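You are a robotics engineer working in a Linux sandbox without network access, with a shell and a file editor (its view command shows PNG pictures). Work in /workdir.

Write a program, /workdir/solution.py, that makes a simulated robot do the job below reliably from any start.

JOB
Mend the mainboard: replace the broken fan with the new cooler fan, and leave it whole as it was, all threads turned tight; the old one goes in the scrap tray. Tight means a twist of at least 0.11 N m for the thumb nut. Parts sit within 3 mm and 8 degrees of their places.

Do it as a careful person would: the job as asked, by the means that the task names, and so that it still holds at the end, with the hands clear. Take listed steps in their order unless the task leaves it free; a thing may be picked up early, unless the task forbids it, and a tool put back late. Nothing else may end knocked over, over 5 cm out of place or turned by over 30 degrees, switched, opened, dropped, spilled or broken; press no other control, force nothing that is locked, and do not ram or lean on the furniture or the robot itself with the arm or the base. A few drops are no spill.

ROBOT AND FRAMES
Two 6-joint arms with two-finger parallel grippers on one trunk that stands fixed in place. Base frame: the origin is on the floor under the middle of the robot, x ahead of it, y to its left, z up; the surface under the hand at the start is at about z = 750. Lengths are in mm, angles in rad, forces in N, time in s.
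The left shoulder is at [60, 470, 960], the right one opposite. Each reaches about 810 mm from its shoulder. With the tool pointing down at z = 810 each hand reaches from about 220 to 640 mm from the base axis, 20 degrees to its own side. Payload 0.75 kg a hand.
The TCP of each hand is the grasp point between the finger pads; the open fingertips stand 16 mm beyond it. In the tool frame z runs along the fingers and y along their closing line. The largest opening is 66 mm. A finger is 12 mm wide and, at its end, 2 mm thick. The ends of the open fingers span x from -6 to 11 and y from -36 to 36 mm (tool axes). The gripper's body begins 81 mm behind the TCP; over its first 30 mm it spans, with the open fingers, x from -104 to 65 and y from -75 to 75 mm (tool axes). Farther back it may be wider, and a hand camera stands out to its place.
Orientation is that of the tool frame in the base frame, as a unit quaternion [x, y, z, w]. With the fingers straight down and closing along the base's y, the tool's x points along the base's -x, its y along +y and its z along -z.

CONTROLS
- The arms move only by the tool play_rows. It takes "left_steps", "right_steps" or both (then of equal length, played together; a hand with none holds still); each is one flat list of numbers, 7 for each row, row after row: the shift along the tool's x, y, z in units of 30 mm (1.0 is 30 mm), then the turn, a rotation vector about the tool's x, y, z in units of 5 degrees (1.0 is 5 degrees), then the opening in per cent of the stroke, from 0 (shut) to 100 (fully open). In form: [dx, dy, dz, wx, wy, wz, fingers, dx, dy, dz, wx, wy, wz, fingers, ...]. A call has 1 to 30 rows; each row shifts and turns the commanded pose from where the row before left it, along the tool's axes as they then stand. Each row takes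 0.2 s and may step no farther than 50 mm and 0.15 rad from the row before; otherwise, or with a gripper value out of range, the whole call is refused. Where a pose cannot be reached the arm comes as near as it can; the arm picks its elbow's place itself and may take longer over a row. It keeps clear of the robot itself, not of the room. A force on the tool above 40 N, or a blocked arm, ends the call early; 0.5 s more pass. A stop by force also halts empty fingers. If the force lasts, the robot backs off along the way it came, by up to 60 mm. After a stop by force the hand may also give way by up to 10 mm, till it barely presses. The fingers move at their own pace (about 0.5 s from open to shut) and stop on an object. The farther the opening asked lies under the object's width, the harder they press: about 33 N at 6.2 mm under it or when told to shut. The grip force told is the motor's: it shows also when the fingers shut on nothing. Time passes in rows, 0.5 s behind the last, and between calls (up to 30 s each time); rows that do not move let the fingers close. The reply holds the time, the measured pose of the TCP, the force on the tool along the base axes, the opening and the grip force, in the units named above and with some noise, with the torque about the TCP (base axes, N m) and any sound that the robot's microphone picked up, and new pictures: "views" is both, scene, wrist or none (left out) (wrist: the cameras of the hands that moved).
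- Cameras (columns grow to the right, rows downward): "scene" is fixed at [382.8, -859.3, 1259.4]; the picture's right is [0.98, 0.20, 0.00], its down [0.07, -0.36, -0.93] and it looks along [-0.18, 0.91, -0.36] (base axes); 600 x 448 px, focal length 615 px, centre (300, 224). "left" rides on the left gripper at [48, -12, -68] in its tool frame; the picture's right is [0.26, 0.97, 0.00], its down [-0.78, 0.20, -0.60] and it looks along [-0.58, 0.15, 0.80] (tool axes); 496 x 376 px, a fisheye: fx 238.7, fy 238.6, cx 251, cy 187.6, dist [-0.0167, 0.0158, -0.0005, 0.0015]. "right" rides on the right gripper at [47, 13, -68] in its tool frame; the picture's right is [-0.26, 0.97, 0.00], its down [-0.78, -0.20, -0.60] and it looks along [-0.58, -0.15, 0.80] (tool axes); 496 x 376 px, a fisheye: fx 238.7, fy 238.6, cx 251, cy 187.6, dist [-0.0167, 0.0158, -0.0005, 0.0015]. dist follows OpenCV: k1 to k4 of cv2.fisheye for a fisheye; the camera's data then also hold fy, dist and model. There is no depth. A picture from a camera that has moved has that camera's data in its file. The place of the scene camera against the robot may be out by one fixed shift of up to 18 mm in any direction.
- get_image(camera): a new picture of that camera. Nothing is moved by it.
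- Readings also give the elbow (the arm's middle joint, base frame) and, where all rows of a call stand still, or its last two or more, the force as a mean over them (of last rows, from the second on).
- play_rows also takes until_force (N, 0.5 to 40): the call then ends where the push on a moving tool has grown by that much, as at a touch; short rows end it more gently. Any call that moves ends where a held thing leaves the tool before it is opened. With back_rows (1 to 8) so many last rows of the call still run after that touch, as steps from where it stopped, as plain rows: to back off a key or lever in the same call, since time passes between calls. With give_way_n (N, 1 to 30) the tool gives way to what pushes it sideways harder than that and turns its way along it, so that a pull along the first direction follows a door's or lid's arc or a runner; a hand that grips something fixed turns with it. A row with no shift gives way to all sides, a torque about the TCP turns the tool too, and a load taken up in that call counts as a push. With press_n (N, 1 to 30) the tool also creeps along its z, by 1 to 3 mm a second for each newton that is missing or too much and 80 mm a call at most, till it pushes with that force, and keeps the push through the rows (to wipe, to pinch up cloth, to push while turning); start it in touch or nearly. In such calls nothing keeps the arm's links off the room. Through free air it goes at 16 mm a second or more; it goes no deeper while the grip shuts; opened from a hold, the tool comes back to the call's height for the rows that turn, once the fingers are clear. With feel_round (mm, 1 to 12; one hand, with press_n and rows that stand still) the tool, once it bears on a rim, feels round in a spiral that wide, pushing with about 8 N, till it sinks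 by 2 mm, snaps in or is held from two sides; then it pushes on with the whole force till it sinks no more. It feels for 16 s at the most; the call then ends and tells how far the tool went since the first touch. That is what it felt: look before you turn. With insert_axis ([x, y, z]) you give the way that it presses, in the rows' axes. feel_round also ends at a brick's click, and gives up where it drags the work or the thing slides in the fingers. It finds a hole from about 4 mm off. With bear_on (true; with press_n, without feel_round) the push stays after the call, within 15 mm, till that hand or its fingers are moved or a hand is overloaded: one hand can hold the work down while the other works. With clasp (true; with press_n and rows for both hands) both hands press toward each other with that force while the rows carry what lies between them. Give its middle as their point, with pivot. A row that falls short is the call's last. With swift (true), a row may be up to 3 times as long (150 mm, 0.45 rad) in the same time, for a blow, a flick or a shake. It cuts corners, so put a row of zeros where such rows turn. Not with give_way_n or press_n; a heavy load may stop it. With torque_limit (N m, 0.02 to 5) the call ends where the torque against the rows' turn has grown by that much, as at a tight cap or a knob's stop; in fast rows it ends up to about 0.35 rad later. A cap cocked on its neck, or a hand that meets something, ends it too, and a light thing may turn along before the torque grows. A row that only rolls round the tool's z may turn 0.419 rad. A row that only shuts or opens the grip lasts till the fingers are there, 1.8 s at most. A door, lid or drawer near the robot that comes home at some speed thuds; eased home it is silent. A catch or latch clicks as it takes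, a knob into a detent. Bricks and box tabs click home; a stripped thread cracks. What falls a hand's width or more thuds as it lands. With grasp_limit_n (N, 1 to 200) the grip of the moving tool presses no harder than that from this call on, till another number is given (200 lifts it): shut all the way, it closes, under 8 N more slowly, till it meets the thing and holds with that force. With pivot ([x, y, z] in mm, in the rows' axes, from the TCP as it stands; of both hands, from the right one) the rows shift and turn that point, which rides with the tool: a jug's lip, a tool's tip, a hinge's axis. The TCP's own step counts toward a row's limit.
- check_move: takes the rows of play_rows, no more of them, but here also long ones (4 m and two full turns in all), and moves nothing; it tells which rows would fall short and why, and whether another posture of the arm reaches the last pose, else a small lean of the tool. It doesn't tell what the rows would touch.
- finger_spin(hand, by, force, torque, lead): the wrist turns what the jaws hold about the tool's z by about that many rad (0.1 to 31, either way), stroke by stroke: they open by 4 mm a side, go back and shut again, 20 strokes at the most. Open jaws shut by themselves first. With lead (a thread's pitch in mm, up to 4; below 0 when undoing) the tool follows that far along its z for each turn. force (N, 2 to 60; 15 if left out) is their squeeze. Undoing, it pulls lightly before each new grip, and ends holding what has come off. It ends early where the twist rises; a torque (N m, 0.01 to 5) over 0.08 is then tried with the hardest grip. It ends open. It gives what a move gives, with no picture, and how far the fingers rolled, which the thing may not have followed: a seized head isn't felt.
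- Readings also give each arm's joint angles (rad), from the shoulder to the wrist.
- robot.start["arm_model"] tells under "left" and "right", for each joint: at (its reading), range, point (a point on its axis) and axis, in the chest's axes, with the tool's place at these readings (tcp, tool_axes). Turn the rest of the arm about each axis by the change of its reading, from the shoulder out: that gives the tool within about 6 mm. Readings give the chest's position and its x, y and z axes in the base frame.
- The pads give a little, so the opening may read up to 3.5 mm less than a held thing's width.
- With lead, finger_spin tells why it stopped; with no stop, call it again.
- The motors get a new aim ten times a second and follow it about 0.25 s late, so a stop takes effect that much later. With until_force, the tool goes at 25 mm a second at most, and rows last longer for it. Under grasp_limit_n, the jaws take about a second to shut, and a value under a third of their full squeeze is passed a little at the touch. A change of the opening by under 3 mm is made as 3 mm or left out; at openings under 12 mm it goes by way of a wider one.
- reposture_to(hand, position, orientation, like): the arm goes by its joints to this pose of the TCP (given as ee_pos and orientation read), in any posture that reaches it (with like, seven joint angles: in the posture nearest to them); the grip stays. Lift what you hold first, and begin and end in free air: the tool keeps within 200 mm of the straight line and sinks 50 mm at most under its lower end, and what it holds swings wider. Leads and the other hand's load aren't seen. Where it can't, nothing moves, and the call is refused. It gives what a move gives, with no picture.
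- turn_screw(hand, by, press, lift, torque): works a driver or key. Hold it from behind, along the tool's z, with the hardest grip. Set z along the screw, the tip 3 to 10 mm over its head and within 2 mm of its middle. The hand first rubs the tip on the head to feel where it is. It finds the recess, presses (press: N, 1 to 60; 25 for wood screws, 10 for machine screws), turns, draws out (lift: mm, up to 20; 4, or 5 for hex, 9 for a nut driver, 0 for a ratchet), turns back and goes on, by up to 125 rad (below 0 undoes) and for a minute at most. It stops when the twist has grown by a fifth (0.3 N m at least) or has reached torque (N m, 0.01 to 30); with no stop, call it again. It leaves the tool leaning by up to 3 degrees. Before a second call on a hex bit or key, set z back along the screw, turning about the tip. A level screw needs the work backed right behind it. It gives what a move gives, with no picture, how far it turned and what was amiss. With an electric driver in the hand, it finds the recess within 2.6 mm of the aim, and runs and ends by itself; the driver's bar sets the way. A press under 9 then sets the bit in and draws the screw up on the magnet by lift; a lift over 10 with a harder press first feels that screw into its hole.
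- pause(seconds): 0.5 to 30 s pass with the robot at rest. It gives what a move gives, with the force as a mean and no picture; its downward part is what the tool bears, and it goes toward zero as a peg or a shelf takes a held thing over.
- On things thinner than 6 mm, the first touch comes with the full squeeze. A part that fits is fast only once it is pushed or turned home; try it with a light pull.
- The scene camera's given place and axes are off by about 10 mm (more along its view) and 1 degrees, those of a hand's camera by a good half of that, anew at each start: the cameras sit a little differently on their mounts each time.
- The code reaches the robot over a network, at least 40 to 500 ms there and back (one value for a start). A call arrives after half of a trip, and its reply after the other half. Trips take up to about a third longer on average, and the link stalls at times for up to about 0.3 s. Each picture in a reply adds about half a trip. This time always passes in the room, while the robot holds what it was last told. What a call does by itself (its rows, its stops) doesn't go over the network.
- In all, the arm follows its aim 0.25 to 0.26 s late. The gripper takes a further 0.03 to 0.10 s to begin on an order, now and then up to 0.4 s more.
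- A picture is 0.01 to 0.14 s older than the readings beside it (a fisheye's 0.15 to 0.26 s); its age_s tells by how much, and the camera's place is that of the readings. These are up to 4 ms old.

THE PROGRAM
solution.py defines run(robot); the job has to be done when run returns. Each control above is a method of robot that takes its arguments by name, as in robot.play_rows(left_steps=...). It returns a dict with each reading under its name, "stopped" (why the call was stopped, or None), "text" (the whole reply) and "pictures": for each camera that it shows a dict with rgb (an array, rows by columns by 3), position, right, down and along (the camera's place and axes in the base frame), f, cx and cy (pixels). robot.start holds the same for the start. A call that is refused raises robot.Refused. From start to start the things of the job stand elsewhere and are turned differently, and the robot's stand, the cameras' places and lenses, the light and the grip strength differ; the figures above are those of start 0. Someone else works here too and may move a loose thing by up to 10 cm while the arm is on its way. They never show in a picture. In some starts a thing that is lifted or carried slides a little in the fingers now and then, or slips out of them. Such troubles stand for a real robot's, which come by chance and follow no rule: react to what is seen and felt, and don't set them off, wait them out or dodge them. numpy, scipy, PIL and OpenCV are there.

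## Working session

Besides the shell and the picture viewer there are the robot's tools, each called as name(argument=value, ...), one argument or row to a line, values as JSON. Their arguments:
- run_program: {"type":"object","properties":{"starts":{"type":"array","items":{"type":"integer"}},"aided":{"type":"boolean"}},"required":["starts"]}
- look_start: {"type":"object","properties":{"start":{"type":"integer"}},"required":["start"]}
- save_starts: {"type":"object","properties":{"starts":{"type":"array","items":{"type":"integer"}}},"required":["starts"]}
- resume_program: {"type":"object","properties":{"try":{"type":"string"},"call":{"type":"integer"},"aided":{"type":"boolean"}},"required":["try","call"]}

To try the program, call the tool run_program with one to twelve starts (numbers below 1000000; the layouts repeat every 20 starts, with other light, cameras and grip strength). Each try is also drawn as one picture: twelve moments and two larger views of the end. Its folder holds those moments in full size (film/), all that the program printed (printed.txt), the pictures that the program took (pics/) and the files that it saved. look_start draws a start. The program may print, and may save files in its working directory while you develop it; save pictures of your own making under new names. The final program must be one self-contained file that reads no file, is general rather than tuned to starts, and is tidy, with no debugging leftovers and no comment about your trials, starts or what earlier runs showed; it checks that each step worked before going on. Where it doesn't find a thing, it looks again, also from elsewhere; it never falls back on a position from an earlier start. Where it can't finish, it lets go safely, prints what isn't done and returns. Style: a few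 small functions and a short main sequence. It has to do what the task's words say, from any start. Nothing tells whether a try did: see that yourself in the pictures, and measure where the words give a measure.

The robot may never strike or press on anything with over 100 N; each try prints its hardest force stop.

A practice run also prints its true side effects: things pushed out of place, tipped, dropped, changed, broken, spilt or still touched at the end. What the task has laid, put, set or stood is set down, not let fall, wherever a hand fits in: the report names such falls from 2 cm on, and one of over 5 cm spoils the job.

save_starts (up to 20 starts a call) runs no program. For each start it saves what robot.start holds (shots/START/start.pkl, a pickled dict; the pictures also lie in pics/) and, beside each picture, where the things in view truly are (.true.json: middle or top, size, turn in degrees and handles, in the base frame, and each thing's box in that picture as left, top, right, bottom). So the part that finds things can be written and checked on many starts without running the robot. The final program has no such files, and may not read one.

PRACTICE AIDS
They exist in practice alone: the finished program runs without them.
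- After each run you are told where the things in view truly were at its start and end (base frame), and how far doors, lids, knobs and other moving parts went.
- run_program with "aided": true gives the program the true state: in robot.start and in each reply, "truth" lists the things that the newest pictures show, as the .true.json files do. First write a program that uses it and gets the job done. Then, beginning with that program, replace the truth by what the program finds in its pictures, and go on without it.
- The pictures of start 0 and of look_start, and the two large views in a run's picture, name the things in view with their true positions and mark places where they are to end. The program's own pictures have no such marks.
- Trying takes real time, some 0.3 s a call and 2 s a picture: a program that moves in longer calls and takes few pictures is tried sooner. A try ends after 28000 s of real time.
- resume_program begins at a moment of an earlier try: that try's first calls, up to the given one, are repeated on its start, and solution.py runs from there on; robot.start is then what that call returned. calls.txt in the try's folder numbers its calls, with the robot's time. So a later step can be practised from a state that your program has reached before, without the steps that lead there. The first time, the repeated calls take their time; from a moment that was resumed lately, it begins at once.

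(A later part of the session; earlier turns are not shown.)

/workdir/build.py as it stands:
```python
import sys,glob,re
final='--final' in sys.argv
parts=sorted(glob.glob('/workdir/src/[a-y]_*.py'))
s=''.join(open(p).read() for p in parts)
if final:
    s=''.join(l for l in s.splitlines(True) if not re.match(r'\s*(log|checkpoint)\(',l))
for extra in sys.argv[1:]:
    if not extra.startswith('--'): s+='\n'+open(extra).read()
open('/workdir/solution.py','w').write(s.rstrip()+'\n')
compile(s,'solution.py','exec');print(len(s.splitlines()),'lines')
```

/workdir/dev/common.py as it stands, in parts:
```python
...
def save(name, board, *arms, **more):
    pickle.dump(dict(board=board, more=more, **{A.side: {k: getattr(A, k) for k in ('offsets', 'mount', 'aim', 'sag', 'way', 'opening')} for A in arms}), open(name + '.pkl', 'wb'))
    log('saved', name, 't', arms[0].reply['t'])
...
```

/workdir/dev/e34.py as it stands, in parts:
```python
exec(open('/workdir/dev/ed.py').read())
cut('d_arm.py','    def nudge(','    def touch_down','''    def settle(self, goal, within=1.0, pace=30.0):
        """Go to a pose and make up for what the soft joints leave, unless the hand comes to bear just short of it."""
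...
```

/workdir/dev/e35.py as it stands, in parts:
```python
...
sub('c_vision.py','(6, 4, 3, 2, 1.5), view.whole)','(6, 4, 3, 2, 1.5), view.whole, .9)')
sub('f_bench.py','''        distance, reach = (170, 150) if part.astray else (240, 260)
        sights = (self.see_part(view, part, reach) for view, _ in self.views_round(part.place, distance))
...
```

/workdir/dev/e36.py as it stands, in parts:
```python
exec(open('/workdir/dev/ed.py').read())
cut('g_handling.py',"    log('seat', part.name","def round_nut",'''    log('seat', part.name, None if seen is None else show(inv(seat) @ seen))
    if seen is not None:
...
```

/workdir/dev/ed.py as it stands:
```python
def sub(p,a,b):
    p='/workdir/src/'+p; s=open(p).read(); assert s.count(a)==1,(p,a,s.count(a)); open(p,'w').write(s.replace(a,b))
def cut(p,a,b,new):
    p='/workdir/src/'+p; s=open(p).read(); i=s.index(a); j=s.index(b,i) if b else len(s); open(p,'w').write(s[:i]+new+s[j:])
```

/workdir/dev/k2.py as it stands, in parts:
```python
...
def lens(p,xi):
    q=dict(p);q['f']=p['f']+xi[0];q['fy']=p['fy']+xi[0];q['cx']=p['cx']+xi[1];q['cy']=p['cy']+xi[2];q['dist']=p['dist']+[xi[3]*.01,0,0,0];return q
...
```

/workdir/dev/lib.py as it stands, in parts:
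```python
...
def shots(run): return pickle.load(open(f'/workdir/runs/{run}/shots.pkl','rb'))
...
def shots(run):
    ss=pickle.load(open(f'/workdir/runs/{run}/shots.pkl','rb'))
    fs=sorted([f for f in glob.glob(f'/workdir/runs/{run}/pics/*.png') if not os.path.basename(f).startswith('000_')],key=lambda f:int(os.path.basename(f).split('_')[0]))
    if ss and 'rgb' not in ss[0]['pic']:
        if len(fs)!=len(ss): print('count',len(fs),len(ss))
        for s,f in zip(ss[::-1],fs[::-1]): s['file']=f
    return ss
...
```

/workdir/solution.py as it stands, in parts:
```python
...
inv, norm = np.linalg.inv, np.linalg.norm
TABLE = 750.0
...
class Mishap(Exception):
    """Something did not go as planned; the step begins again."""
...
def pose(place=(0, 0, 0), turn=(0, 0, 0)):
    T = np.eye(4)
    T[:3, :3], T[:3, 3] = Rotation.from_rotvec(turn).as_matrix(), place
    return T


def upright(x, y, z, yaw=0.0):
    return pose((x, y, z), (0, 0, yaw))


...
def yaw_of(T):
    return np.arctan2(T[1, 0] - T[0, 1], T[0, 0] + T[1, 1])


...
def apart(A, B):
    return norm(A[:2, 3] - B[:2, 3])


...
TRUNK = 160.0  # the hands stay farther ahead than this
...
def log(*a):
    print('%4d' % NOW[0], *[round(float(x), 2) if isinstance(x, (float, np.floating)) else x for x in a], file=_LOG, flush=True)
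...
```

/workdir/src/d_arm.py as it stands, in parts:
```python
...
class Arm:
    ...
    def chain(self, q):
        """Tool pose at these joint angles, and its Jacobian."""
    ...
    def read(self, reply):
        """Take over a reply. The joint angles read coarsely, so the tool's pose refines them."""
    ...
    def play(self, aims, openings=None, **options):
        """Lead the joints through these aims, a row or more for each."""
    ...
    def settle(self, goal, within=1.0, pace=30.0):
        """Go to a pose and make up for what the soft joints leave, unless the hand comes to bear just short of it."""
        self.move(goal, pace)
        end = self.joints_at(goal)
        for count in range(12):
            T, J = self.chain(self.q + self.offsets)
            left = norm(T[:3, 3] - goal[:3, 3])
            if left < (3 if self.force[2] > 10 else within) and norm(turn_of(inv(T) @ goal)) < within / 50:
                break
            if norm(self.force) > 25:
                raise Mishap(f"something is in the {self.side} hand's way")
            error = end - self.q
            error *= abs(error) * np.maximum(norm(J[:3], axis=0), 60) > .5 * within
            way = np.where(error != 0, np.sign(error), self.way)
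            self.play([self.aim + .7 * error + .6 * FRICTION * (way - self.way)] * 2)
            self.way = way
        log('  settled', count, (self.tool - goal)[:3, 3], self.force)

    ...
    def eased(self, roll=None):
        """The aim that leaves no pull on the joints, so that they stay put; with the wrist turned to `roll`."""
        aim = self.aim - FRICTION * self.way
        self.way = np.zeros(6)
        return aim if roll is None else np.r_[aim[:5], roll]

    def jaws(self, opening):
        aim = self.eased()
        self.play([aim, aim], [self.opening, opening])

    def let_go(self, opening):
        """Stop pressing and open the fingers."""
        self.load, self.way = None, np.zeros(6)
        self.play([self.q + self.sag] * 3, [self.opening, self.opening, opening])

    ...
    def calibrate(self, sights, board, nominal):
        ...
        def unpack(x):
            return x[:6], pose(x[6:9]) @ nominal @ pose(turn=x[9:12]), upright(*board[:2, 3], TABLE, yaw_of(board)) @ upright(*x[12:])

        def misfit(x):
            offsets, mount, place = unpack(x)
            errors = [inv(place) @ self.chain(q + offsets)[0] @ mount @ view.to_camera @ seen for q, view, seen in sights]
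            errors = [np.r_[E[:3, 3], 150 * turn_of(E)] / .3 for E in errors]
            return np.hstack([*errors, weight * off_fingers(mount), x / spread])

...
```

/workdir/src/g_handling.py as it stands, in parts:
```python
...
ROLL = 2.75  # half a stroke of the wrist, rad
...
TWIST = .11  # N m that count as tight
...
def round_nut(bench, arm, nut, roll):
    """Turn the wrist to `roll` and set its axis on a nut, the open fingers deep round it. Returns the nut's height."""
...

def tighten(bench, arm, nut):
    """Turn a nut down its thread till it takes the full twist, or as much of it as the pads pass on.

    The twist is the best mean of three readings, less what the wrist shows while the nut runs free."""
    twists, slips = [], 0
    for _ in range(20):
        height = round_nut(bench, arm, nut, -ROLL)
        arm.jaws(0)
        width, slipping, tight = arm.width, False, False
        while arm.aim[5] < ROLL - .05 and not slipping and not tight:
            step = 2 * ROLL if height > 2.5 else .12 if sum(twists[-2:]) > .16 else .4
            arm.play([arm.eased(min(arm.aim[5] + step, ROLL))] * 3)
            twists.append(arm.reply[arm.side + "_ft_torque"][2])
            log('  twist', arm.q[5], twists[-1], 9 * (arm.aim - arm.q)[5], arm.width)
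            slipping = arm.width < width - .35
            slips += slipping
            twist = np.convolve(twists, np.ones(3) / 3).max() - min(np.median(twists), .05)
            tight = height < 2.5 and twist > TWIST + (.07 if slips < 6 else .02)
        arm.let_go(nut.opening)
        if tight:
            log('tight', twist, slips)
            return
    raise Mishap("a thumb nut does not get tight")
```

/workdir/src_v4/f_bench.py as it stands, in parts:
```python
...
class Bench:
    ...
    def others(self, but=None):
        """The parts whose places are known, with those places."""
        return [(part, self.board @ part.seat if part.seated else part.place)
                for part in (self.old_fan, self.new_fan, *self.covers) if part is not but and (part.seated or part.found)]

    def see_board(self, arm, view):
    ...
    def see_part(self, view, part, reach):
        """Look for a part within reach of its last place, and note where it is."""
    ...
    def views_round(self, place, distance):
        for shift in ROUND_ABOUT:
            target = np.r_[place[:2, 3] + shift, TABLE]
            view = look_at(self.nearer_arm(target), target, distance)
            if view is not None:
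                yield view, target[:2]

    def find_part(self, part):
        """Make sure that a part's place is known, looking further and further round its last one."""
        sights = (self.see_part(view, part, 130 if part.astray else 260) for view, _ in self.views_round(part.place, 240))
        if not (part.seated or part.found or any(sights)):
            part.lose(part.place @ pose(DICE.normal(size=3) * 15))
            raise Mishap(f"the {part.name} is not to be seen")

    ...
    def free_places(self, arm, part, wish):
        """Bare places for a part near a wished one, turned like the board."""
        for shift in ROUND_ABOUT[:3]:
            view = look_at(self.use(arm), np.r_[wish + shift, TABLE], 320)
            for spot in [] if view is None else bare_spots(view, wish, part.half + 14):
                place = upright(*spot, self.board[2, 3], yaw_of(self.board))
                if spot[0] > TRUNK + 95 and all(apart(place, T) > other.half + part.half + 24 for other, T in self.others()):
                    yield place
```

```bash
cd /workdir && cp -r src src_v5 && cat > /tmp/e1.py <<'EOF'
exec(open('/workdir/dev/ed.py').read())
cut('g_handling.py','def tighten(',None,'''def tighten(bench, arm, nut):
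    """Turn a nut down its thread till it takes the full twist, or as much of it as the pads pass on.

    The twist is the best mean of three readings, less what the wrist shows while the nut runs free.
    A stroke ends early where the fingers slip off the nut, closing by more than from its corners to its flats."""
    twists, widths, hard_strokes = [], [], 0
    for _ in range(20):
        height = round_nut(bench, arm, nut, -ROLL)
        arm.jaws(0)
        slipping = tight = False
        while arm.aim[5] < ROLL - .05 and not slipping and not tight:
            step = 2 * ROLL if height > 2.5 else .12 if sum(twists[-2:]) > .16 else .4
            arm.play([arm.eased(min(arm.aim[5] + step, ROLL))] * 3)
            twists.append(arm.reply[arm.side + "_ft_torque"][2])
            widths.append(arm.width)
            log('  twist', arm.q[5], twists[-1], 9 * (arm.aim - arm.q)[5], arm.width)
            twist = np.convolve(twists, np.ones(3) / 3).max() - min(np.median(twists), .05)
            slipping = arm.width < max(widths) - .65
            tight = height < 2.5 and twist > TWIST + (.07 if hard_strokes < 5 else .03)
        arm.let_go(nut.opening)
        if tight:
            log('tight', twist, hard_strokes)
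            return
        hard_strokes += twist > TWIST
    raise Mishap("a thumb nut does not get tight")
''')
sub('d_arm.py','''            return x[:6], pose(x[6:9]) @ nominal @ pose(turn=x[9:12]), upright(*board[:2, 3], TABLE, yaw_of(board)) @ upright(*x[12:])
''','''            place = upright(*board[:2, 3], TABLE, yaw_of(board)) @ upright(*x[12:])
            return x[:6], pose(x[6:9]) @ nominal @ pose(turn=x[9:12]), place
''')
sub('d_arm.py','''            errors = [inv(place) @ self.chain(q + offsets)[0] @ mount @ view.to_camera @ seen for q, view, seen in sights]
''','''            errors = [inv(place) @ self.chain(q + offsets)[0] @ mount @ view.to_camera @ seen
                      for q, view, seen in sights]
''')
sub('d_arm.py','''        for count in range(12):
''','''        for _ in range(12):
''')
sub('d_arm.py','''        log('  settled', count, (self.tool''','''        log('  settled', _, (self.tool''')
sub('f_bench.py','''        return [(part, self.board @ part.seat if part.seated else part.place)
                for part in (self.old_fan, self.new_fan, *self.covers) if part is not but and (part.seated or part.found)]
''','''        parts = [part for part in (self.old_fan, self.new_fan, *self.covers) if part.seated or part.found]
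        return [(part, self.board @ part.seat if part.seated else part.place) for part in parts if part is not but]
''')
sub('f_bench.py','''        sights = (self.see_part(view, part, 130 if part.astray else 260) for view, _ in self.views_round(part.place, 240))
''','''        reach = 130 if part.astray else 260
        sights = (self.see_part(view, part, reach) for view, _ in self.views_round(part.place, 240))
''')
sub('f_bench.py','''                if spot[0] > TRUNK + 95 and all(apart(place, T) > other.half + part.half + 24 for other, T in self.others()):
                    yield place
''','''                roomy = all(apart(place, T) > other.half + part.half + 24 for other, T in self.others())
                if roomy and spot[0] > TRUNK + 95:
                    yield place
''')
EOF
python3 /tmp/e1.py && python3 build.py --final && awk 'length>120{print FILENAME": "FNR": "length": "$0}' solution.py; python3 - <<'EOF'
import re
s=open('/workdir/solution.py').read()
for m in re.finditer(r'\n{4,}',s): print('blank',s[:m.start()].count('\n'))
L=s.split('\n')
for i,l in enumerate(L):
    if l.startswith('# -----'): print(i,[x.strip()=='' for x in L[i-3:i+3]],l[66:])
EOF
python3 -m pyflakes solution.py 2>&1 | head; python3 -m pycodestyle --max-line-length=120 solution.py 2>&1 | head
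```

```text
1139 lines
blank 586
18 [False, True, True, False, True, False]  poses
59 [False, True, True, False, False, False]  shapes of the things
164 [False, False, True, False, True, False]  seeing
380 [False, False, True, False, True, False]  the arms
590 [True, True, True, False, True, False]  getting to know the arms
657 [False, True, True, False, True, False]  the bench
789 [False, True, True, False, True, False]  taking and setting down
882 [False, True, True, False, True, False]  studs and threads
1003 [False, True, True, False, True, False]  the job
python3.13: No module named pyflakes
python3.13: No module named pycodestyle
```

```bash
cd /workdir && python3 - <<'EOF'
import glob
for i,p in enumerate(sorted(glob.glob('src/[a-y]_*.py'))):
    s=open(p).read().strip('\n')+'\n'
    open(p,'w').write(('\n\n' if i else '')+s)
EOF
python3 build.py --final && python3 - <<'EOF'
import ast,re,builtins
s=open('/workdir/solution.py').read()
t=ast.parse(s)
# unused names: module-level and local
loads={n.id for n in ast.walk(t) if isinstance(n,ast.Name) and isinstance(n.ctx,ast.Load)}|{n.attr for n in ast.walk(t) if isinstance(n,ast.Attribute) and isinstance(n.ctx,ast.Load)}
for n in ast.walk(t):
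    if isinstance(n,(ast.FunctionDef,ast.ClassDef)) and n.name not in loads and not n.name.startswith('__'): print('unused def',n.name)
    if isinstance(n,ast.Attribute) and isinstance(n.ctx,ast.Store) and n.attr not in loads: print('unused attr',n.attr)
    if isinstance(n,(ast.Import,ast.ImportFrom)):
        for a in n.names:
            if (a.asname or a.name) not in loads: print('unused import',a.name)
    if isinstance(n,ast.FunctionDef):
        st={m.id for m in ast.walk(n) if isinstance(m,ast.Name) and isinstance(m.ctx,ast.Store)}|{a.arg for a in n.args.args}
        ld={m.id for m in ast.walk(n) if isinstance(m,ast.Name) and isinstance(m.ctx,ast.Load)}
        if st-ld-{'_','self'}: print(n.name,'unused',st-ld-{'_','self'})
for n in t.body:
    if isinstance(n,ast.Assign):
        for m in ast.walk(n):
            if isinstance(m,ast.Name) and isinstance(m.ctx,ast.Store) and m.id not in loads: print('unused const',m.id)
print(re.findall(r'log\(|CALLS|checkpoint|show\(|open\(|truth|pickle',s), [m.start() for m in re.finditer(r'\n{4,}',s)])
EOF
cp solution.py dev/final_a.py
```

```text
1140 lines
unused def run
[] []
```

```bash
cd /workdir && python3 build.py dev/dbg.py && head -c 600 runs/040_start1075/calls.txt; ls runs/040_start1075 | head -30
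```

```text
1223 lines
1 5.9 s play_rows
2 10.5 s play_rows
3 11.4 s play_rows
4 16.1 s play_rows
5 17.0 s play_rows
6 19.8 s play_rows
7 20.6 s play_rows
8 25.9 s play_rows
9 26.8 s play_rows
10 31.1 s play_rows
11 31.9 s play_rows
12 37.0 s play_rows
13 37.9 s play_rows
14 45.4 s play_rows
15 52.0 s play_rows
16 52.8 s play_rows
17 57.5 s play_rows
18 58.4 s play_rows
19 63.1 s play_rows
20 63.9 s play_rows
21 70.5 s play_rows
22 75.9 s play_rows
23 76.7 s play_rows
24 78.6 s play_rows
25 79.5 s play_rows
26 84.9 s play_rows
27 85.8 s play_rows
28 89.9 s play_rows
29 90.8 s play_rows
30 95.6 s play_rows
31 96.5 s calls.txt
cp0000.pkl
cp0045.pkl
cp0144.pkl
cp0233.pkl
cp0263.pkl
cp0294.pkl
cp0319.pkl
cp0345.pkl
cp0374.pkl
cp0443.pkl
cp0503.pkl
cp0564.pkl
cp0608.pkl
cp0649.pkl
cp0684.pkl
cp0716.pkl
cp0834.pkl
cp0990.pkl
film
film.png
log.txt
pics
printed.txt
shots.pkl
solution.py
```

run_program(
  starts=[1002,1042,1075,49],
  aided=true,
)

```text
start 1002: the program ran to its end; ended at 1815 s after 1132 calls; force stops 0; side effects: none; picture: runs/041_start1002/film.png
truly, at the start (base frame, mm): mainboard middle [394.0, -153.0, 805.0], turned -89.0 degrees; cooler fan middle [399.0, 84.0, 757.0], turned -80.0 degrees; air duct middle [394.0, -153.0, 820.0], turned -89.0 degrees; dust filter middle [394.0, -153.0, 831.0], turned -89.0 degrees; fan grille middle [394.0, -153.0, 840.0], turned -89.0 degrees; brass spacer middle [373.0, -134.0, 849.0], turned -89.0 degrees; brass spacer middle [414.0, -173.0, 849.0], turned -89.0 degrees; thumb nut middle [373.0, -134.0, 860.0], turned -89.0 degrees; thumb nut middle [414.0, -173.0, 860.0], turned -89.0 degrees; broken fan middle [394.0, -153.0, 805.0], turned -89.0 degrees; scrap top [403.0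, 200.0, 754.0], turned -158.0 degrees; scrap tray middle [403.0, 200.0, 765.0], turned -158.0 degrees; hard drive middle [592.0, -85.0, 760.0], turned -89.0 degrees; patch lead middle [603.0, 109.0, 753.0]; right patch plug middle [668.0, 10.0, 757.0], turned -90.0 degrees; left patch plug middle [668.0, 110.0, 757.0], turned -90.0 degrees
truly, at the end (base frame, mm): mainboard middle [393.0, -154.0, 805.0], turned -89.0 degrees; cooler fan middle [393.0, -154.0, 805.0], turned -89.0 degrees; air duct middle [393.0, -154.0, 820.0], turned -89.0 degrees; dust filter middle [393.0, -154.0, 831.0], turned -89.0 degrees; fan grille middle [393.0, -154.0, 840.0], turned -89.0 degrees; brass spacer middle [372.0, -134.0, 849.0], turned -90.0 degrees; brass spacer middle [413.0, -174.0, 849.0], turned -90.0 degrees; thumb nut middle [372.0, -134.0, 860.0], turned 126.0 degrees; thumb nut middle [413.0, -174.0, 860.0], turned 174.0 degrees; broken fan middle [399.0, 197.0, 761.0], turned -89.0 degrees; scrap top [403.0, 200.0, 754.0], turned -158.0 degrees; scrap tray middle [403.0, 200.0, 765.0], turned -158.0 degrees; cross screwdriver middle [535.0, -505.0, 765.0], turned -86.0 degrees; usb stick middle [600.0, -520.0, 754.0], turned -80.0 degrees; memory module middle [540.0, -720.0, 752.0], turned 2.0 degrees; dock test button middle [659.0, -480.0, 777.0], slid to -0.0 (shut 0.0, open 2.0)
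truly, parts that move: dock test button slides from 0 (shut) to 2 (open) mm: -0 at the start, -0 to -0 on the way, -0 at the end; dock clone button slides from 0 (shut) to 2 (open) mm: -0 at the start, -0 to -0 on the way, -0 at the end; dock erase button slides from 0 (shut) to 2 (open) mm: -0 at the start, -0 to -0 on the way, -0 at the end; label print button slides from 0 (shut) to 2 (open) mm: -0 at the start, -0 to -0 on the way, -0 at the end
The fan is replaced and both thumb nuts are tight.

start 1042: the program ran to its end; ended at 1489 s after 1010 calls; force stops 0; side effects: none; picture: runs/041_start1042/film.png
truly, at the start (base frame, mm): mainboard middle [394.0, -153.0, 805.0], turned -89.0 degrees; cooler fan middle [399.0, 84.0, 757.0], turned -80.0 degrees; air duct middle [394.0, -153.0, 820.0], turned -89.0 degrees; dust filter middle [394.0, -153.0, 831.0], turned -89.0 degrees; fan grille middle [394.0, -153.0, 840.0], turned -89.0 degrees; brass spacer middle [373.0, -134.0, 849.0], turned -89.0 degrees; brass spacer middle [414.0, -173.0, 849.0], turned -89.0 degrees; thumb nut middle [373.0, -134.0, 860.0], turned -89.0 degrees; thumb nut middle [414.0, -173.0, 860.0], turned -89.0 degrees; broken fan middle [394.0, -153.0, 805.0], turned -89.0 degrees; scrap top [403.0, 200.0, 754.0], turned -158.0 degrees; scrap tray middle [403.0, 200.0, 765.0], turned -158.0 degrees; hard drive middle [592.0, -345.0, 760.0], turned -89.0 degrees; cross screwdriver middle [535.0, -505.0, 765.0], turned -86.0 degrees; hard drive middle [593.0, -216.0, 760.0], turned -91.0 degrees; hard drive middle [592.0, -85.0, 760.0], turned -89.0 degrees
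truly, at the end (base frame, mm): mainboard middle [392.0, -154.0, 805.0], turned -89.0 degrees; cooler fan middle [392.0, -154.0, 805.0], turned -89.0 degrees; air duct middle [392.0, -154.0, 820.0], turned -89.0 degrees; dust filter middle [392.0, -154.0, 831.0], turned -89.0 degrees; fan grille middle [392.0, -154.0, 840.0], turned -89.0 degrees; brass spacer middle [372.0, -134.0, 849.0], turned -90.0 degrees; brass spacer middle [412.0, -173.0, 849.0], turned -89.0 degrees; thumb nut middle [372.0, -134.0, 860.0], turned 122.0 degrees; thumb nut middle [413.0, -173.0, 860.0], turned 81.0 degrees; broken fan middle [400.0, 199.0, 761.0], turned -90.0 degrees; scrap top [403.0, 200.0, 754.0], turned -158.0 degrees; cross screwdriver middle [535.0, -505.0, 765.0], turned -86.0 degrees; scrap tray middle [403.0, 200.0, 765.0], turned -158.0 degrees; usb stick middle [600.0, -520.0, 754.0], turned -80.0 degrees; hard drive middle [592.0, -345.0, 760.0], turned -89.0 degrees; dock test button middle [659.0, -480.0, 777.0], slid to -0.0 (shut 0.0, open 2.0)
truly, parts that move: dock clone button slides from 0 (shut) to 2 (open) mm: -0 at the start, -0 to -0 on the way, -0 at the end; dock test button slides from 0 (shut) to 2 (open) mm: -0 at the start, -0 to -0 on the way, -0 at the end; label print button slides from 0 (shut) to 2 (open) mm: -0 at the start, -0 to -0 on the way, -0 at the end; dock erase button slides from 0 (shut) to 2 (open) mm: -0 at the start, -0 to -0 on the way, -0 at the end
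Mishap: the cooler fan is not where it was.
The fan is replaced and both thumb nuts are tight.

start 1075: the program ran to its end; ended at 1546 s after 957 calls; force stops 0; side effects: none; picture: runs/041_start1075/film.png
truly, at the start (base frame, mm): mainboard middle [297.0, -286.0, 805.0], turned -87.0 degrees; cooler fan middle [372.0, -90.0, 757.0], turned -89.0 degrees; air duct middle [297.0, -286.0, 820.0], turned -87.0 degrees; dust filter middle [297.0, -286.0, 831.0], turned -87.0 degrees; fan grille middle [297.0, -286.0, 840.0], turned -87.0 degrees; brass spacer middle [276.0, -267.0, 849.0], turned -87.0 degrees; brass spacer middle [318.0, -305.0, 849.0], turned -87.0 degrees; thumb nut middle [276.0, -267.0, 860.0], turned -87.0 degrees; thumb nut middle [318.0, -305.0, 860.0], turned -87.0 degrees; broken fan middle [297.0, -286.0, 805.0], turned -87.0 degrees; scrap top [314.0, 104.0, 754.0], turned -2.0 degrees; scrap tray middle [314.0, 104.0, 765.0], turned -2.0 degrees; hard drive middle [492.0, -445.0, 760.0], turned -89.0 degrees; cross screwdriver middle [435.0, -605.0, 765.0], turned -86.0 degrees; dock clone button middle [559.0, -535.0, 777.0], slid to -0.0 (shut 0.0, open 2.0); patch lead middle [502.0, 9.0, 753.0]
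truly, at the end (base frame, mm): mainboard middle [295.0, -287.0, 805.0], turned -87.0 degrees; cooler fan middle [294.0, -287.0, 805.0], turned -87.0 degrees; air duct middle [294.0, -287.0, 820.0], turned -87.0 degrees; dust filter middle [294.0, -287.0, 831.0], turned -87.0 degrees; fan grille middle [294.0, -287.0, 840.0], turned -87.0 degrees; brass spacer middle [273.0, -268.0, 849.0], turned -87.0 degrees; brass spacer middle [316.0, -305.0, 849.0], turned -77.0 degrees; thumb nut middle [273.0, -268.0, 860.0], turned 179.0 degrees; thumb nut middle [316.0, -305.0, 860.0], turned -154.0 degrees; broken fan middle [310.0, 108.0, 761.0], turned -87.0 degrees; scrap top [314.0, 104.0, 754.0], turned -2.0 degrees; cross screwdriver middle [435.0, -605.0, 765.0], turned -86.0 degrees; hard drive middle [492.0, -445.0, 760.0], turned -89.0 degrees; usb stick middle [500.0, -620.0, 754.0], turned -80.0 degrees; dock clone button middle [559.0, -535.0, 777.0], slid to -0.0 (shut 0.0, open 2.0); scrap tray middle [314.0, 104.0, 765.0], turned -2.0 degrees
truly, parts that move: dock clone button slides from 0 (shut) to 2 (open) mm: -0 at the start, -0 to -0 on the way, -0 at the end; dock test button slides from 0 (shut) to 2 (open) mm: -0 at the start, -0 to -0 on the way, -0 at the end; label print button slides from 0 (shut) to 2 (open) mm: -0 at the start, -0 to -0 on the way, -0 at the end
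The fan is replaced and both thumb nuts are tight.

start 49: the program ran to its end; ended at 1045 s after 501 calls; force stops 1, the hardest at 43 N; side effects: mb duct is still touched; mb fan worn is still touched; picture: runs/041_start49/film.png
truly, at the start (base frame, mm): mainboard middle [385.0, -126.0, 805.0], turned -96.0 degrees; cooler fan middle [420.0, 58.0, 757.0], turned -85.0 degrees; air duct middle [385.0, -126.0, 820.0], turned -96.0 degrees; dust filter middle [385.0, -126.0, 831.0], turned -96.0 degrees; fan grille middle [385.0, -126.0, 840.0], turned -96.0 degrees; brass spacer middle [367.0, -104.0, 849.0], turned -96.0 degrees; brass spacer middle [403.0, -148.0, 849.0], turned -96.0 degrees; thumb nut middle [367.0, -104.0, 860.0], turned -96.0 degrees; thumb nut middle [403.0, -148.0, 860.0], turned -96.0 degrees; broken fan middle [385.0, -126.0, 805.0], turned -96.0 degrees; scrap top [390.0, 235.0, 754.0], turned -92.0 degrees; scrap tray middle [390.0, 235.0, 765.0], turned -92.0 degrees; patch lead middle [603.0, 109.0, 753.0]; hard drive middle [592.0, -85.0, 760.0], turned -89.0 degrees; case screw middle [572.0, 273.0, 768.0], turned 10.0 degrees; steel parts dish middle [590.0, 285.0, 771.0], turned -90.0 degrees
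truly, at the end (base frame, mm): mainboard middle [385.0, -126.0, 805.0], turned -96.0 degrees; cooler fan middle [420.0, 58.0, 757.0], turned -85.0 degrees; air duct middle [309.0, -371.0, 772.0], turned -96.0 degrees; dust filter middle [456.0, -282.0, 754.0], turned -96.0 degrees; fan grille middle [394.0, -360.0, 754.0], turned -96.0 degrees; brass spacer middle [400.0, -307.0, 755.0], turned -96.0 degrees; brass spacer middle [344.0, -321.0, 755.0], turned -96.0 degrees; thumb nut middle [320.0, -268.0, 756.0], turned -158.0 degrees; thumb nut middle [359.0, -284.0, 756.0], turned 165.0 degrees; broken fan middle [309.0, -371.0, 757.0], turned -96.0 degrees; scrap top [390.0, 235.0, 754.0], turned -92.0 degrees; cross screwdriver middle [535.0, -505.0, 765.0], turned -86.0 degrees; hard drive middle [592.0, -345.0, 760.0], turned -89.0 degrees; scrap tray middle [390.0, 235.0, 765.0], turned -92.0 degrees; hard drive middle [593.0, -216.0, 760.0], turned -91.0 degrees; usb stick middle [600.0, -520.0, 754.0], turned -80.0 degrees
truly, parts that move: dock test button slides from 0 (shut) to 2 (open) mm: -0 at the start, -0 to -0 on the way, -0 at the end; dock clone button slides from 0 (shut) to 2 (open) mm: -0 at the start, -0 to -0 on the way, -0 at the end
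Mishap: something is in the right hand's way.
Mishap: something is in the right hand's way.
Mishap: something is in the right hand's way.
Mishap: something is in the right hand's way.
Mishap: something is in the right hand's way.
Mishap: something is in the right hand's way.
Mishap: something is in the right hand's way.
Mishap: something is in the right hand's way.
Mishap: something is in the right hand's way.
Mishap: something is in the right hand's way.
Mishap: something is in the right hand's way.
Mishap: something is in the right hand's way.
Mishap: something is in the right hand's way.
Mishap: something is in the right hand's way.
Mishap: something is in the right hand's way.
Mishap: something is in the right hand's way.
Mishap: something is in the right hand's way.
Mishap: stopped in row 3 (right hand): the force on the tool passed its limit at 43 N (the readings are from after the stop); the commanded pose is now the measured one.
Mishap: something is in the right hand's way.
Mishap: something is in the right hand's way.
Not done: lay_aside (air duct), scrap (broken fan), put_on (cooler fan), put_on (air duct), put_on (dust filter), put_on (grille), put_on (spacer), put_on (spacer), put_on (thumb nut), put_on (thumb nut)
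```

```bash
cd /workdir && awk '/===== lay_aside dust/{p=1} p' runs/041_start49/log.txt | cut -c1-220 | head -110
```

```text
 731 ===== lay_aside dust filter call 364
 737 look look_at<free_places 367
 737 shift dust filter right [ 455.37 -282.16  749.39    0.      0.     -5.14] [  3.5   0.   17.2   0.  180.    0. ]
 743 look take_from_stack<shift 369
 743   board 0.95 0 [ 0.03 -0.34  0.13 -0.04  0.09  0.14]
 751   settled 4 [-0.1  -0.21 -0.5 ] [-1.6 -1.9 -3.6]
 753 shut dust filter 48.8 33.2 [ 3.38  0.28 16.71] [3.6, 3.8, 1.0] call 375
 757 look see_load_and_board<take_from_stack 377
 757   fit dust filter 0.88 0 [-1.33 -0.14 -0.27 -0.21  0.09 -0.04]
 757   board 0.95 0 [-0.05  0.06  0.16 -0.03 -0.13 -0.14]
 765 look set_down<shift 381
 765   fit dust filter 0.87 0 [ 0.09 -0.04 -0.07 -0.21 -0.03 -0.01]
 767   settled 0 [0.14 1.38 1.07] [1.6 1.2 2.9]
 768   sink 1.5 0.5 3.4
 770   sink 3.0 0.13 3.7
 771   sink 4.5 -0.28 1.1
 772   sink 6.0 -1.88 2.6
 774   sink 7.5 -0.07 1.6
 775   sink 9.0 -0.81 2.3
 776   sink 10.5 -0.12 2.1
 778   sink 12.0 0.95 4.4
 779   sink 13.5 2.41 7.1
 779 down dust filter [ 0.73  2.16 -1.05  0.    0.   -0.17] [-6.0, -3.3, 7.1]
 784 look set_down<shift 394
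 784   peaks [0.97]
 784   fit dust filter 0.89 0 [-0.02  0.05 -0.23 -0.06  0.04 -0.06]
 784 seen dust filter [ 456.27 -280.02  748.12    0.      0.     -5.36] False
 784 ===== lay_aside air duct call 394
 791 look look_at<free_places 397
 791 shift air duct right [ 311.33 -370.45  749.68    0.      0.     -5.14] [  3.5   0.   17.2   0.  180.    0. ]
 797 look take_from_stack<shift 399
 797   board 0.94 0 [-0.09 -0.16  0.13 -0.02  0.17 -0.08]
 800   settled 0 [ 0.04 -0.09 -0.77] [ 1.  -0.5  3.2]
 802 shut air duct 49.1 33.2 [ 3.53  0.18 16.43] [0.6, 0.8, -0.6] call 401
 807 look see_load_and_board<take_from_stack 403
 807   fit air duct 0.89 0 [ 0.68 -0.15  0.81 -0.25 -0.46 -0.07]
 807   board 0.95 0 [ 0.1   0.96 -0.17  0.22 -0.13  0.03]
 817 look set_down<shift 407
 817   fit air duct 0.88 0 [-0.15  0.04  0.15  0.3   0.3   0.05]
 819 MISHAP something is in the right hand's way call 408
 829 look set_down<empty_hands 412
 829   fit air duct 0.92 0 [-0.04 -0.02  0.12 -0.14  0.3  -0.03]
 831 MISHAP something is in the right hand's way call 413
 841 look set_down<empty_hands 417
 841   fit air duct 0.91 0 [ 0.01 -0.04  0.06 -0.1   0.02 -0.06]
 843 MISHAP something is in the right hand's way call 418
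 854 look set_down<empty_hands 422
 854   fit air duct 0.9 0 [ 0.03  0.    0.03 -0.04  0.04 -0.01]
 856 MISHAP something is in the right hand's way call 423
 866 look set_down<empty_hands 427
 866   fit air duct 0.91 0 [-0.01 -0.    0.03  0.06 -0.05 -0.01]
 868 MISHAP something is in the right hand's way call 428
 878 look set_down<empty_hands 432
 878   fit air duct 0.89 0 [ 0.   -0.    0.11 -0.1   0.06 -0.06]
 880 MISHAP something is in the right hand's way call 433
 891 look set_down<empty_hands 437
 891   fit air duct 0.91 0 [-0.02 -0.01  0.17 -0.22 -0.1  -0.04]
 893 MISHAP something is in the right hand's way call 438
 903 look set_down<empty_hands 442
 903   fit air duct 0.9 0 [-0.01  0.02  0.1   0.05  0.    0.01]
 905 MISHAP something is in the right hand's way call 443
 915 look set_down<empty_hands 447
 915   fit air duct 0.87 0 [-0.02 -0.    0.13 -0.01  0.25 -0.01]
 917 MISHAP something is in the right hand's way call 448
 928 look set_down<empty_hands 452
 928   fit air duct 0.88 0 [-0.02  0.02  0.09  0.02  0.23 -0.03]
 930 MISHAP something is in the right hand's way call 453
 930 ===== clear_hands cooler fan call 453
 940 look set_down<empty_hands 457
 940   fit air duct 0.9 0 [ 0.   -0.03  0.2  -0.38  0.06 -0.04]
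 942 MISHAP something is in the right hand's way call 458
 952 look set_down<empty_hands 462
 952   fit air duct 0.9 0 [-0.01 -0.02  0.06 -0.16 -0.04  0.  ]
 954 MISHAP something is in the right hand's way call 463
 965 look set_down<empty_hands 467
 965   fit air duct 0.87 0 [-0.06  0.01  0.26 -0.19  0.05  0.03]
 966 MISHAP something is in the right hand's way call 468
 977 look set_down<empty_hands 472
 977   fit air duct 0.91 0 [ 0.02 -0.03  0.02 -0.31  0.49 -0.04]
 979 MISHAP something is in the right hand's way call 473
 989 look set_down<empty_hands 477
 989   fit air duct 0.91 0 [-0.    0.03  0.11  0.22  0.04  0.02]
 991 MISHAP something is in the right hand's way call 478
1002 look set_down<empty_hands 482
1002   fit air duct 0.89 0 [-0.02 -0.    0.09 -0.05  0.17  0.01]
1004 MISHAP something is in the right hand's way call 483
1014 look set_down<empty_hands 487
1014   fit air duct 0.89 0 [-0.    0.01  0.12  0.08  0.02  0.  ]
1017 MISHAP something is in the right hand's way call 489
1019 WORDS stops so far: 1, the hardest at 43 N | stopped in row 3 (right hand): the force on the tool passed its limit at 43 N (the readings are from after the stop); the commanded pose is now the measured one
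1019 MISHAP stopped in row 3 (right hand): the force on the tool passed its limit at 43 N (the readings are from after the stop); the commanded pose is now the measured one call 490
1029 look set_down<empty_hands 494
1029   fit air duct 0.91 0 [ 0.03 -0.    0.07  0.1   0.41  0.06]
1032 MISHAP something is in the right hand's way call 496
1042 look set_down<empty_hands 500
1042   fit air duct 0.87 0 [-0.06 -0.02  0.2   0.11  0.6  -0.08]
1044 MISHAP something is in the right hand's way call 501
```

View /workdir/runs/041_start49/film.png

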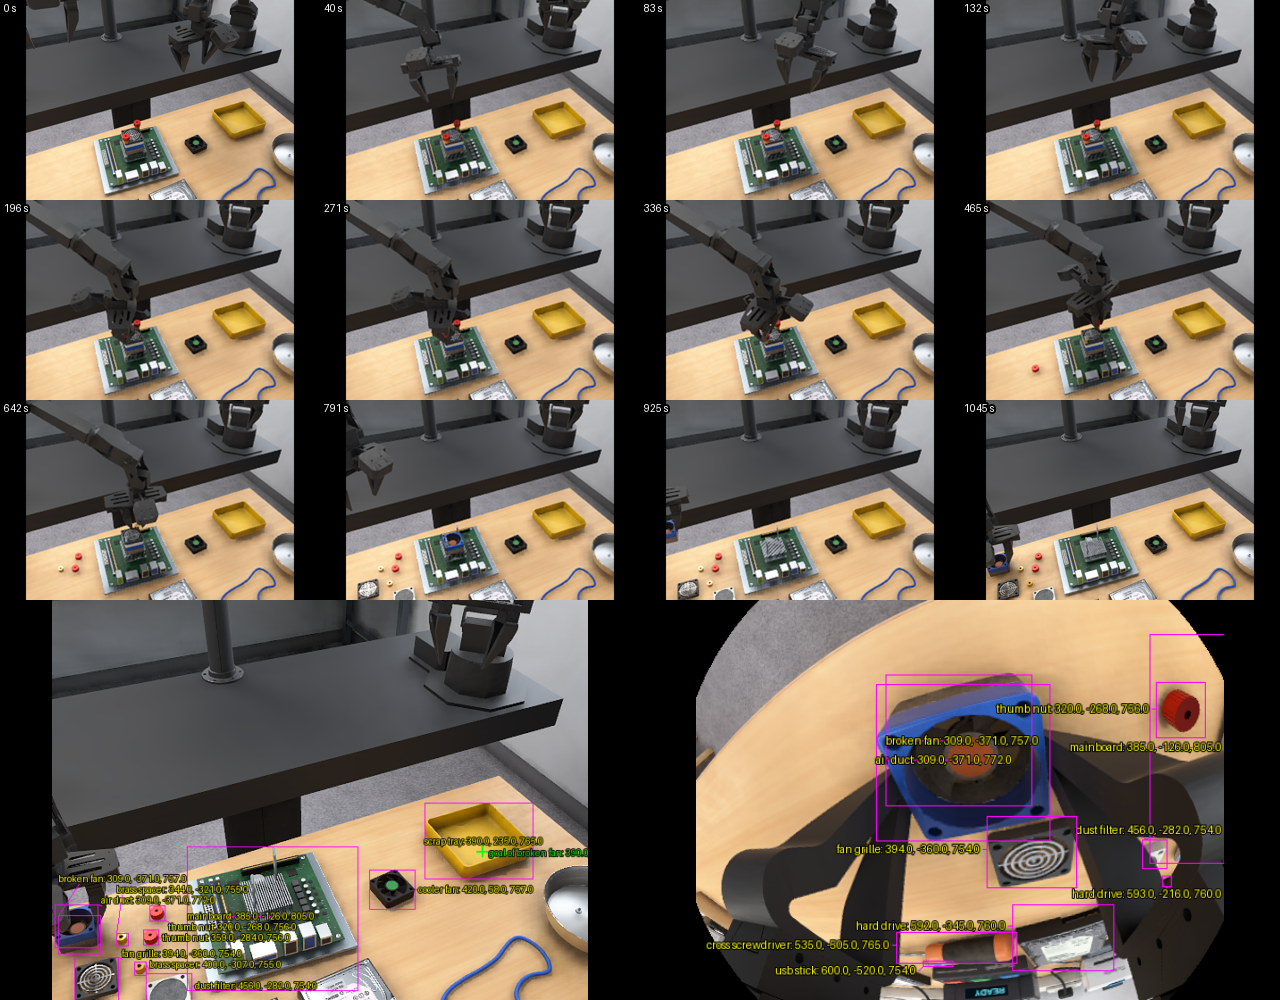

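```bash
cd /workdir && cat > dev/g1.py <<'EOF'
import sys,glob,re,numpy as np,collections
num=lambda s:list(map(float,re.findall(r'-?\d+\.?\d*',s)))
first=collections.defaultdict(list);slides=[]
for d in sorted(sum([glob.glob('/workdir/runs/'+a+'*') for a in sys.argv[1:]],[])):
    try: L=open(d+'/log.txt').read().splitlines()
    except: continue
    held=None;tag=''
    for l in L:
        m=re.match(r'\s*\d+ shut (.*?) (\d+\.\d) (\S+) \[(.*?)\]',l)
        if m: name=m.group(1);held=num(m.group(4))[2];z0=held;n=0;continue
        m=re.match(r'\s*\d+ look (\S+)',l)
        if m: tag=m.group(1);k=0;continue
        m=re.match(r'\s*\d+   fit (.*?) (\S+) (\d+) \[(.*?)\]',l)
        if m and held is not None and m.group(1)==name and k==0:
            k=1
            if tag.startswith('see_load_and_board<take_from_stack') or tag.startswith('take_from_bench') and n==0 or tag.startswith(('see_load','set_down')):
                dz=num(m.group(4))[2]
                if n==0: first[name,tag.split('<')[1] if 'stack' in tag else 'bench'].append((z0-16,z0-16-dz,d.split('/')[-1]))
                if dz<-2: slides.append((name,tag,round(held-16,1),dz,d.split('/')[-1]))
                held-=dz;n+=1
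        if re.match(r'\s*\d+ (down|MISHAP|=====)',l) or 'see_on_studs' in l: held=None
for k,v in sorted(first.items()):
    a=np.array([x[:2] for x in v]);ok=a[:,1]<3.2
    print(k,len(v),'believed',np.percentile(a[:,0],[0,5,50,95,100]).round(1),'seen',np.percentile(a[ok,1],[0,2,5,25,50,95,100]).round(1))
for s in sorted(slides):print(s)
EOF
python3 dev/g1.py 02[5-9] 03 04
```

```text
('air duct', 'bench') 44 believed [0.7 0.9 1.2 1.7 1.8] seen [0.6 0.6 0.7 0.8 1.  1.5 1.7]
('air duct', 'take_from_stack') 43 believed [0.4 0.5 1.  1.7 2.3] seen [-0.4  0.5  0.8  1.2  1.5  2.4  2.6]
('broken fan', 'bench') 45 believed [0.6 0.7 1.3 2.1 2.4] seen [0.4 0.5 0.7 1.1 1.4 2.3 2.7]
('broken fan', 'take_from_stack') 42 believed [0.5 0.5 1.  1.4 1.5] seen [0.7 0.7 0.7 1.  1.2 2.1 2.3]
('cooler fan', 'bench') 71 believed [0.6 0.8 1.5 3.5 3.9] seen [0.7 0.7 0.8 1.1 1.3 2.8 3.1]
('dust filter', 'bench') 43 believed [0.6 0.6 1.1 1.6 1.7] seen [0.5 0.5 0.6 0.8 1.  1.6 1.8]
('dust filter', 'take_from_stack') 46 believed [0.5 0.6 1.2 2.1 2.3] seen [0.6 0.7 0.8 1.1 1.5 2.3 3. ]
('grille', 'bench') 54 believed [0.5 0.8 1.2 1.7 1.8] seen [0.1 0.3 0.5 0.9 1.  1.6 1.7]
('grille', 'take_from_stack') 46 believed [0.5 0.6 1.2 1.8 1.9] seen [0.9 1.  1.1 1.5 1.8 2.5 2.7]
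('spacer', 'bench') 87 believed [0.5 0.7 1.2 1.7 2.4] seen [0.  0.1 0.2 0.7 0.9 1.8 2.6]
('spacer', 'take_from_stack') 93 believed [-0.1  0.3  1.   1.6  1.9] seen [-0.2 -0.1  0.2  0.8  1.3  2.3  2.8]
('thumb nut', 'bench') 84 believed [0.5 0.6 1.2 1.6 1.9] seen [-0.1 -0.1  0.1  0.7  1.   1.7  3. ]
('thumb nut', 'take_from_stack') 94 believed [0.3 0.6 1.1 1.8 2.9] seen [-1.4 -0.4 -0.1  0.4  0.7  1.5  2.4]
('air duct', 'see_load_and_board<put_on', 0.7, -7.14, '027_start32')
('air duct', 'set_down<shift', 1.4, -6.49, '028_start43')
('air duct', 'set_down<shift', 1.4, -6.05, '038_start52')
('air duct', 'set_down<shift', 1.8, -5.74, '040_start1005')
('broken fan', 'set_down<scrap', 0.9, -5.9, '038_start51')
('broken fan', 'set_down<scrap', 1.3, -3.98, '040_start1097')
('broken fan', 'set_down<shift', 1.2, -4.46, '038_start51')
('broken fan', 'set_down<shift', 1.2, -4.34, '028_start36')
('broken fan', 'take_from_bench<scrap', 1.8, -4.1, '027_start32')
('cooler fan', 'see_load_and_board<line_up', 2.0, -4.22, '028_start42')
('cooler fan', 'see_load_and_board<put_on', 1.5, -5.15, '028_start36')
('cooler fan', 'set_down<shift', 3.6, -6.32, '038_start53')
('cooler fan', 'set_down<shift', 5.1, -5.69, '038_start52')
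('dust filter', 'see_load_and_board<put_on', 1.5, -4.43, '028_start41')
('dust filter', 'see_load_and_board<put_on', 1.8, -5.04, '038_start46')
('dust filter', 'set_down<shift', 3.0, -5.23, '040_start1005')
('grille', 'see_load_and_board<put_on', 1.1, -5.7, '027_start20')
('grille', 'set_down<shift', 1.6, -4.08, '026_start28')
('spacer', 'see_load_and_board<line_up', -1.1, -2.07, '040_start1070')
('spacer', 'see_load_and_board<line_up', 1.0, -5.02, '027_start32')
('spacer', 'see_load_and_board<put_on', 0.8, -4.36, '027_start32')
('spacer', 'see_load_and_board<put_on', 1.2, -3.95, '040_start1105')
('spacer', 'see_load_and_board<take_from_stack', 0.8, -4.79, '027_start28')
('spacer', 'see_load_and_board<take_from_stack', 0.8, -4.28, '038_start49')
('spacer', 'see_load_and_board<take_from_stack', 1.2, -4.05, '040_start1070')
('spacer', 'take_from_bench<put_on', 0.9, -7.09, '038_start1035')
('spacer', 'take_from_bench<shift', 0.5, -2.08, '026_start28')
('thumb nut', 'see_load_and_board<line_up', 0.9, -2.13, '027_start32')
```

```bash
cd /workdir && cat dev/v1.py; ls runs/041_start49/pics | sed -n '1,400p' | grep -E '^(39|40)' ; python3 dev/v1.py 041_start49:403
```

```text
exec(open('/workdir/dev/lib.py').read())
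ims=[]
for a in sys.argv[1:]:
    run,call=a.split(':'); s=[s for s in shots(run) if s['call']==int(call)][0]
    ims.append(label(view(s).lens['rgb'].copy(),a))
    print(a,s['tag'],[(t['name'],t.get('centre'),t.get('tilt')) for t in s['truth'] or [] if any(k in t['name'] for k in('filter','spacer','tray'))])
sheet(ims,3 if len(ims)>4 else 2)
394_right.json
394_right.png
398_right.json
398_right.png
041_start49:403 see_load_and_board<take_from_stack [('dust filter', [456.0, -282.0, 754.0], 0), ('brass spacer', [400.0, -307.0, 755.0], 0), ('brass spacer', [344.0, -321.0, 755.0], 0), ('scrap tray', [390.0, 235.0, 765.0], 0)]
```

```bash
cd /workdir && cat dev/lib.py | head -50; cat > /tmp/z.py <<'EOF'
exec(open('/workdir/dev/lib.py').read())
ims=[]
for run,call in (('041_start49',403),('041_start49',407),('041_start49',377)):
    s=[s for s in shots(run) if s['call']==call][0]
    im=view(s).lens['rgb']
    ims.append(cv2.resize(im[30:250,110:400],None,fx=2.2,fy=2.2,interpolation=cv2.INTER_CUBIC))
from PIL import Image
Image.fromarray(np.hstack(ims)).save('/workdir/v/z.png')
EOF
python3 /tmp/z.py
```

```text
import sys,pickle,glob,os,time
exec(''.join(open(p).read() for p in sorted(glob.glob('/workdir/src/[a-y]_*.py'))))
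np.set_printoptions(precision=2,suppress=True,linewidth=200)
def show(T): return np.r_[T[:3, 3], np.degrees(turn_of(T))]
def log(*a): pass
def shots(run): return pickle.load(open(f'/workdir/runs/{run}/shots.pkl','rb'))
def view(s): return View(s['pic'],s['tool'],s['mount'],s['width'])
def crop(v,c,h,k,marks=()):
    M=np.array([[k,0,k*(h-c[0])],[0,k,k*(h-c[1])]],float)
    im=cv2.warpAffine(v.lens['rgb'],M,(2*h*k,2*h*k),flags=cv2.INTER_CUBIC)
    for uv,col in marks:
        for u in uv: cv2.circle(im,tuple(np.round(M@np.r_[u,1]).astype(int).tolist()),1,col,-1)
    return im
def sheet(ims,cols,out='/workdir/v/z.png'):
    ims=list(ims)+[ims[0]*0]*(-len(ims)%cols)
    cv2.imwrite(out,np.vstack([np.hstack(ims[i:i+cols]) for i in range(0,len(ims),cols)])[...,::-1])
def label(im,t): cv2.putText(im,t,(3,14),0,.45,(255,0,255),1);return im
from PIL import Image
def shots(run):
    ss=pickle.load(open(f'/workdir/runs/{run}/shots.pkl','rb'))
    fs=sorted([f for f in glob.glob(f'/workdir/runs/{run}/pics/*.png') if not os.path.basename(f).startswith('000_')],key=lambda f:int(os.path.basename(f).split('_')[0]))
    if ss and 'rgb' not in ss[0]['pic']:
        if len(fs)!=len(ss): print('count',len(fs),len(ss))
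        for s,f in zip(ss[::-1],fs[::-1]): s['file']=f
    return ss
def view(s):
    pic=dict(s['pic'])
    if 'rgb' not in pic: pic['rgb']=np.array(Image.open(s['file']).convert('RGB'))
    return View(pic,s['tool'],s['mount'],s['width'])
def tr(s,name): return [t for t in s['truth'] or [] if t['name']==name]
```

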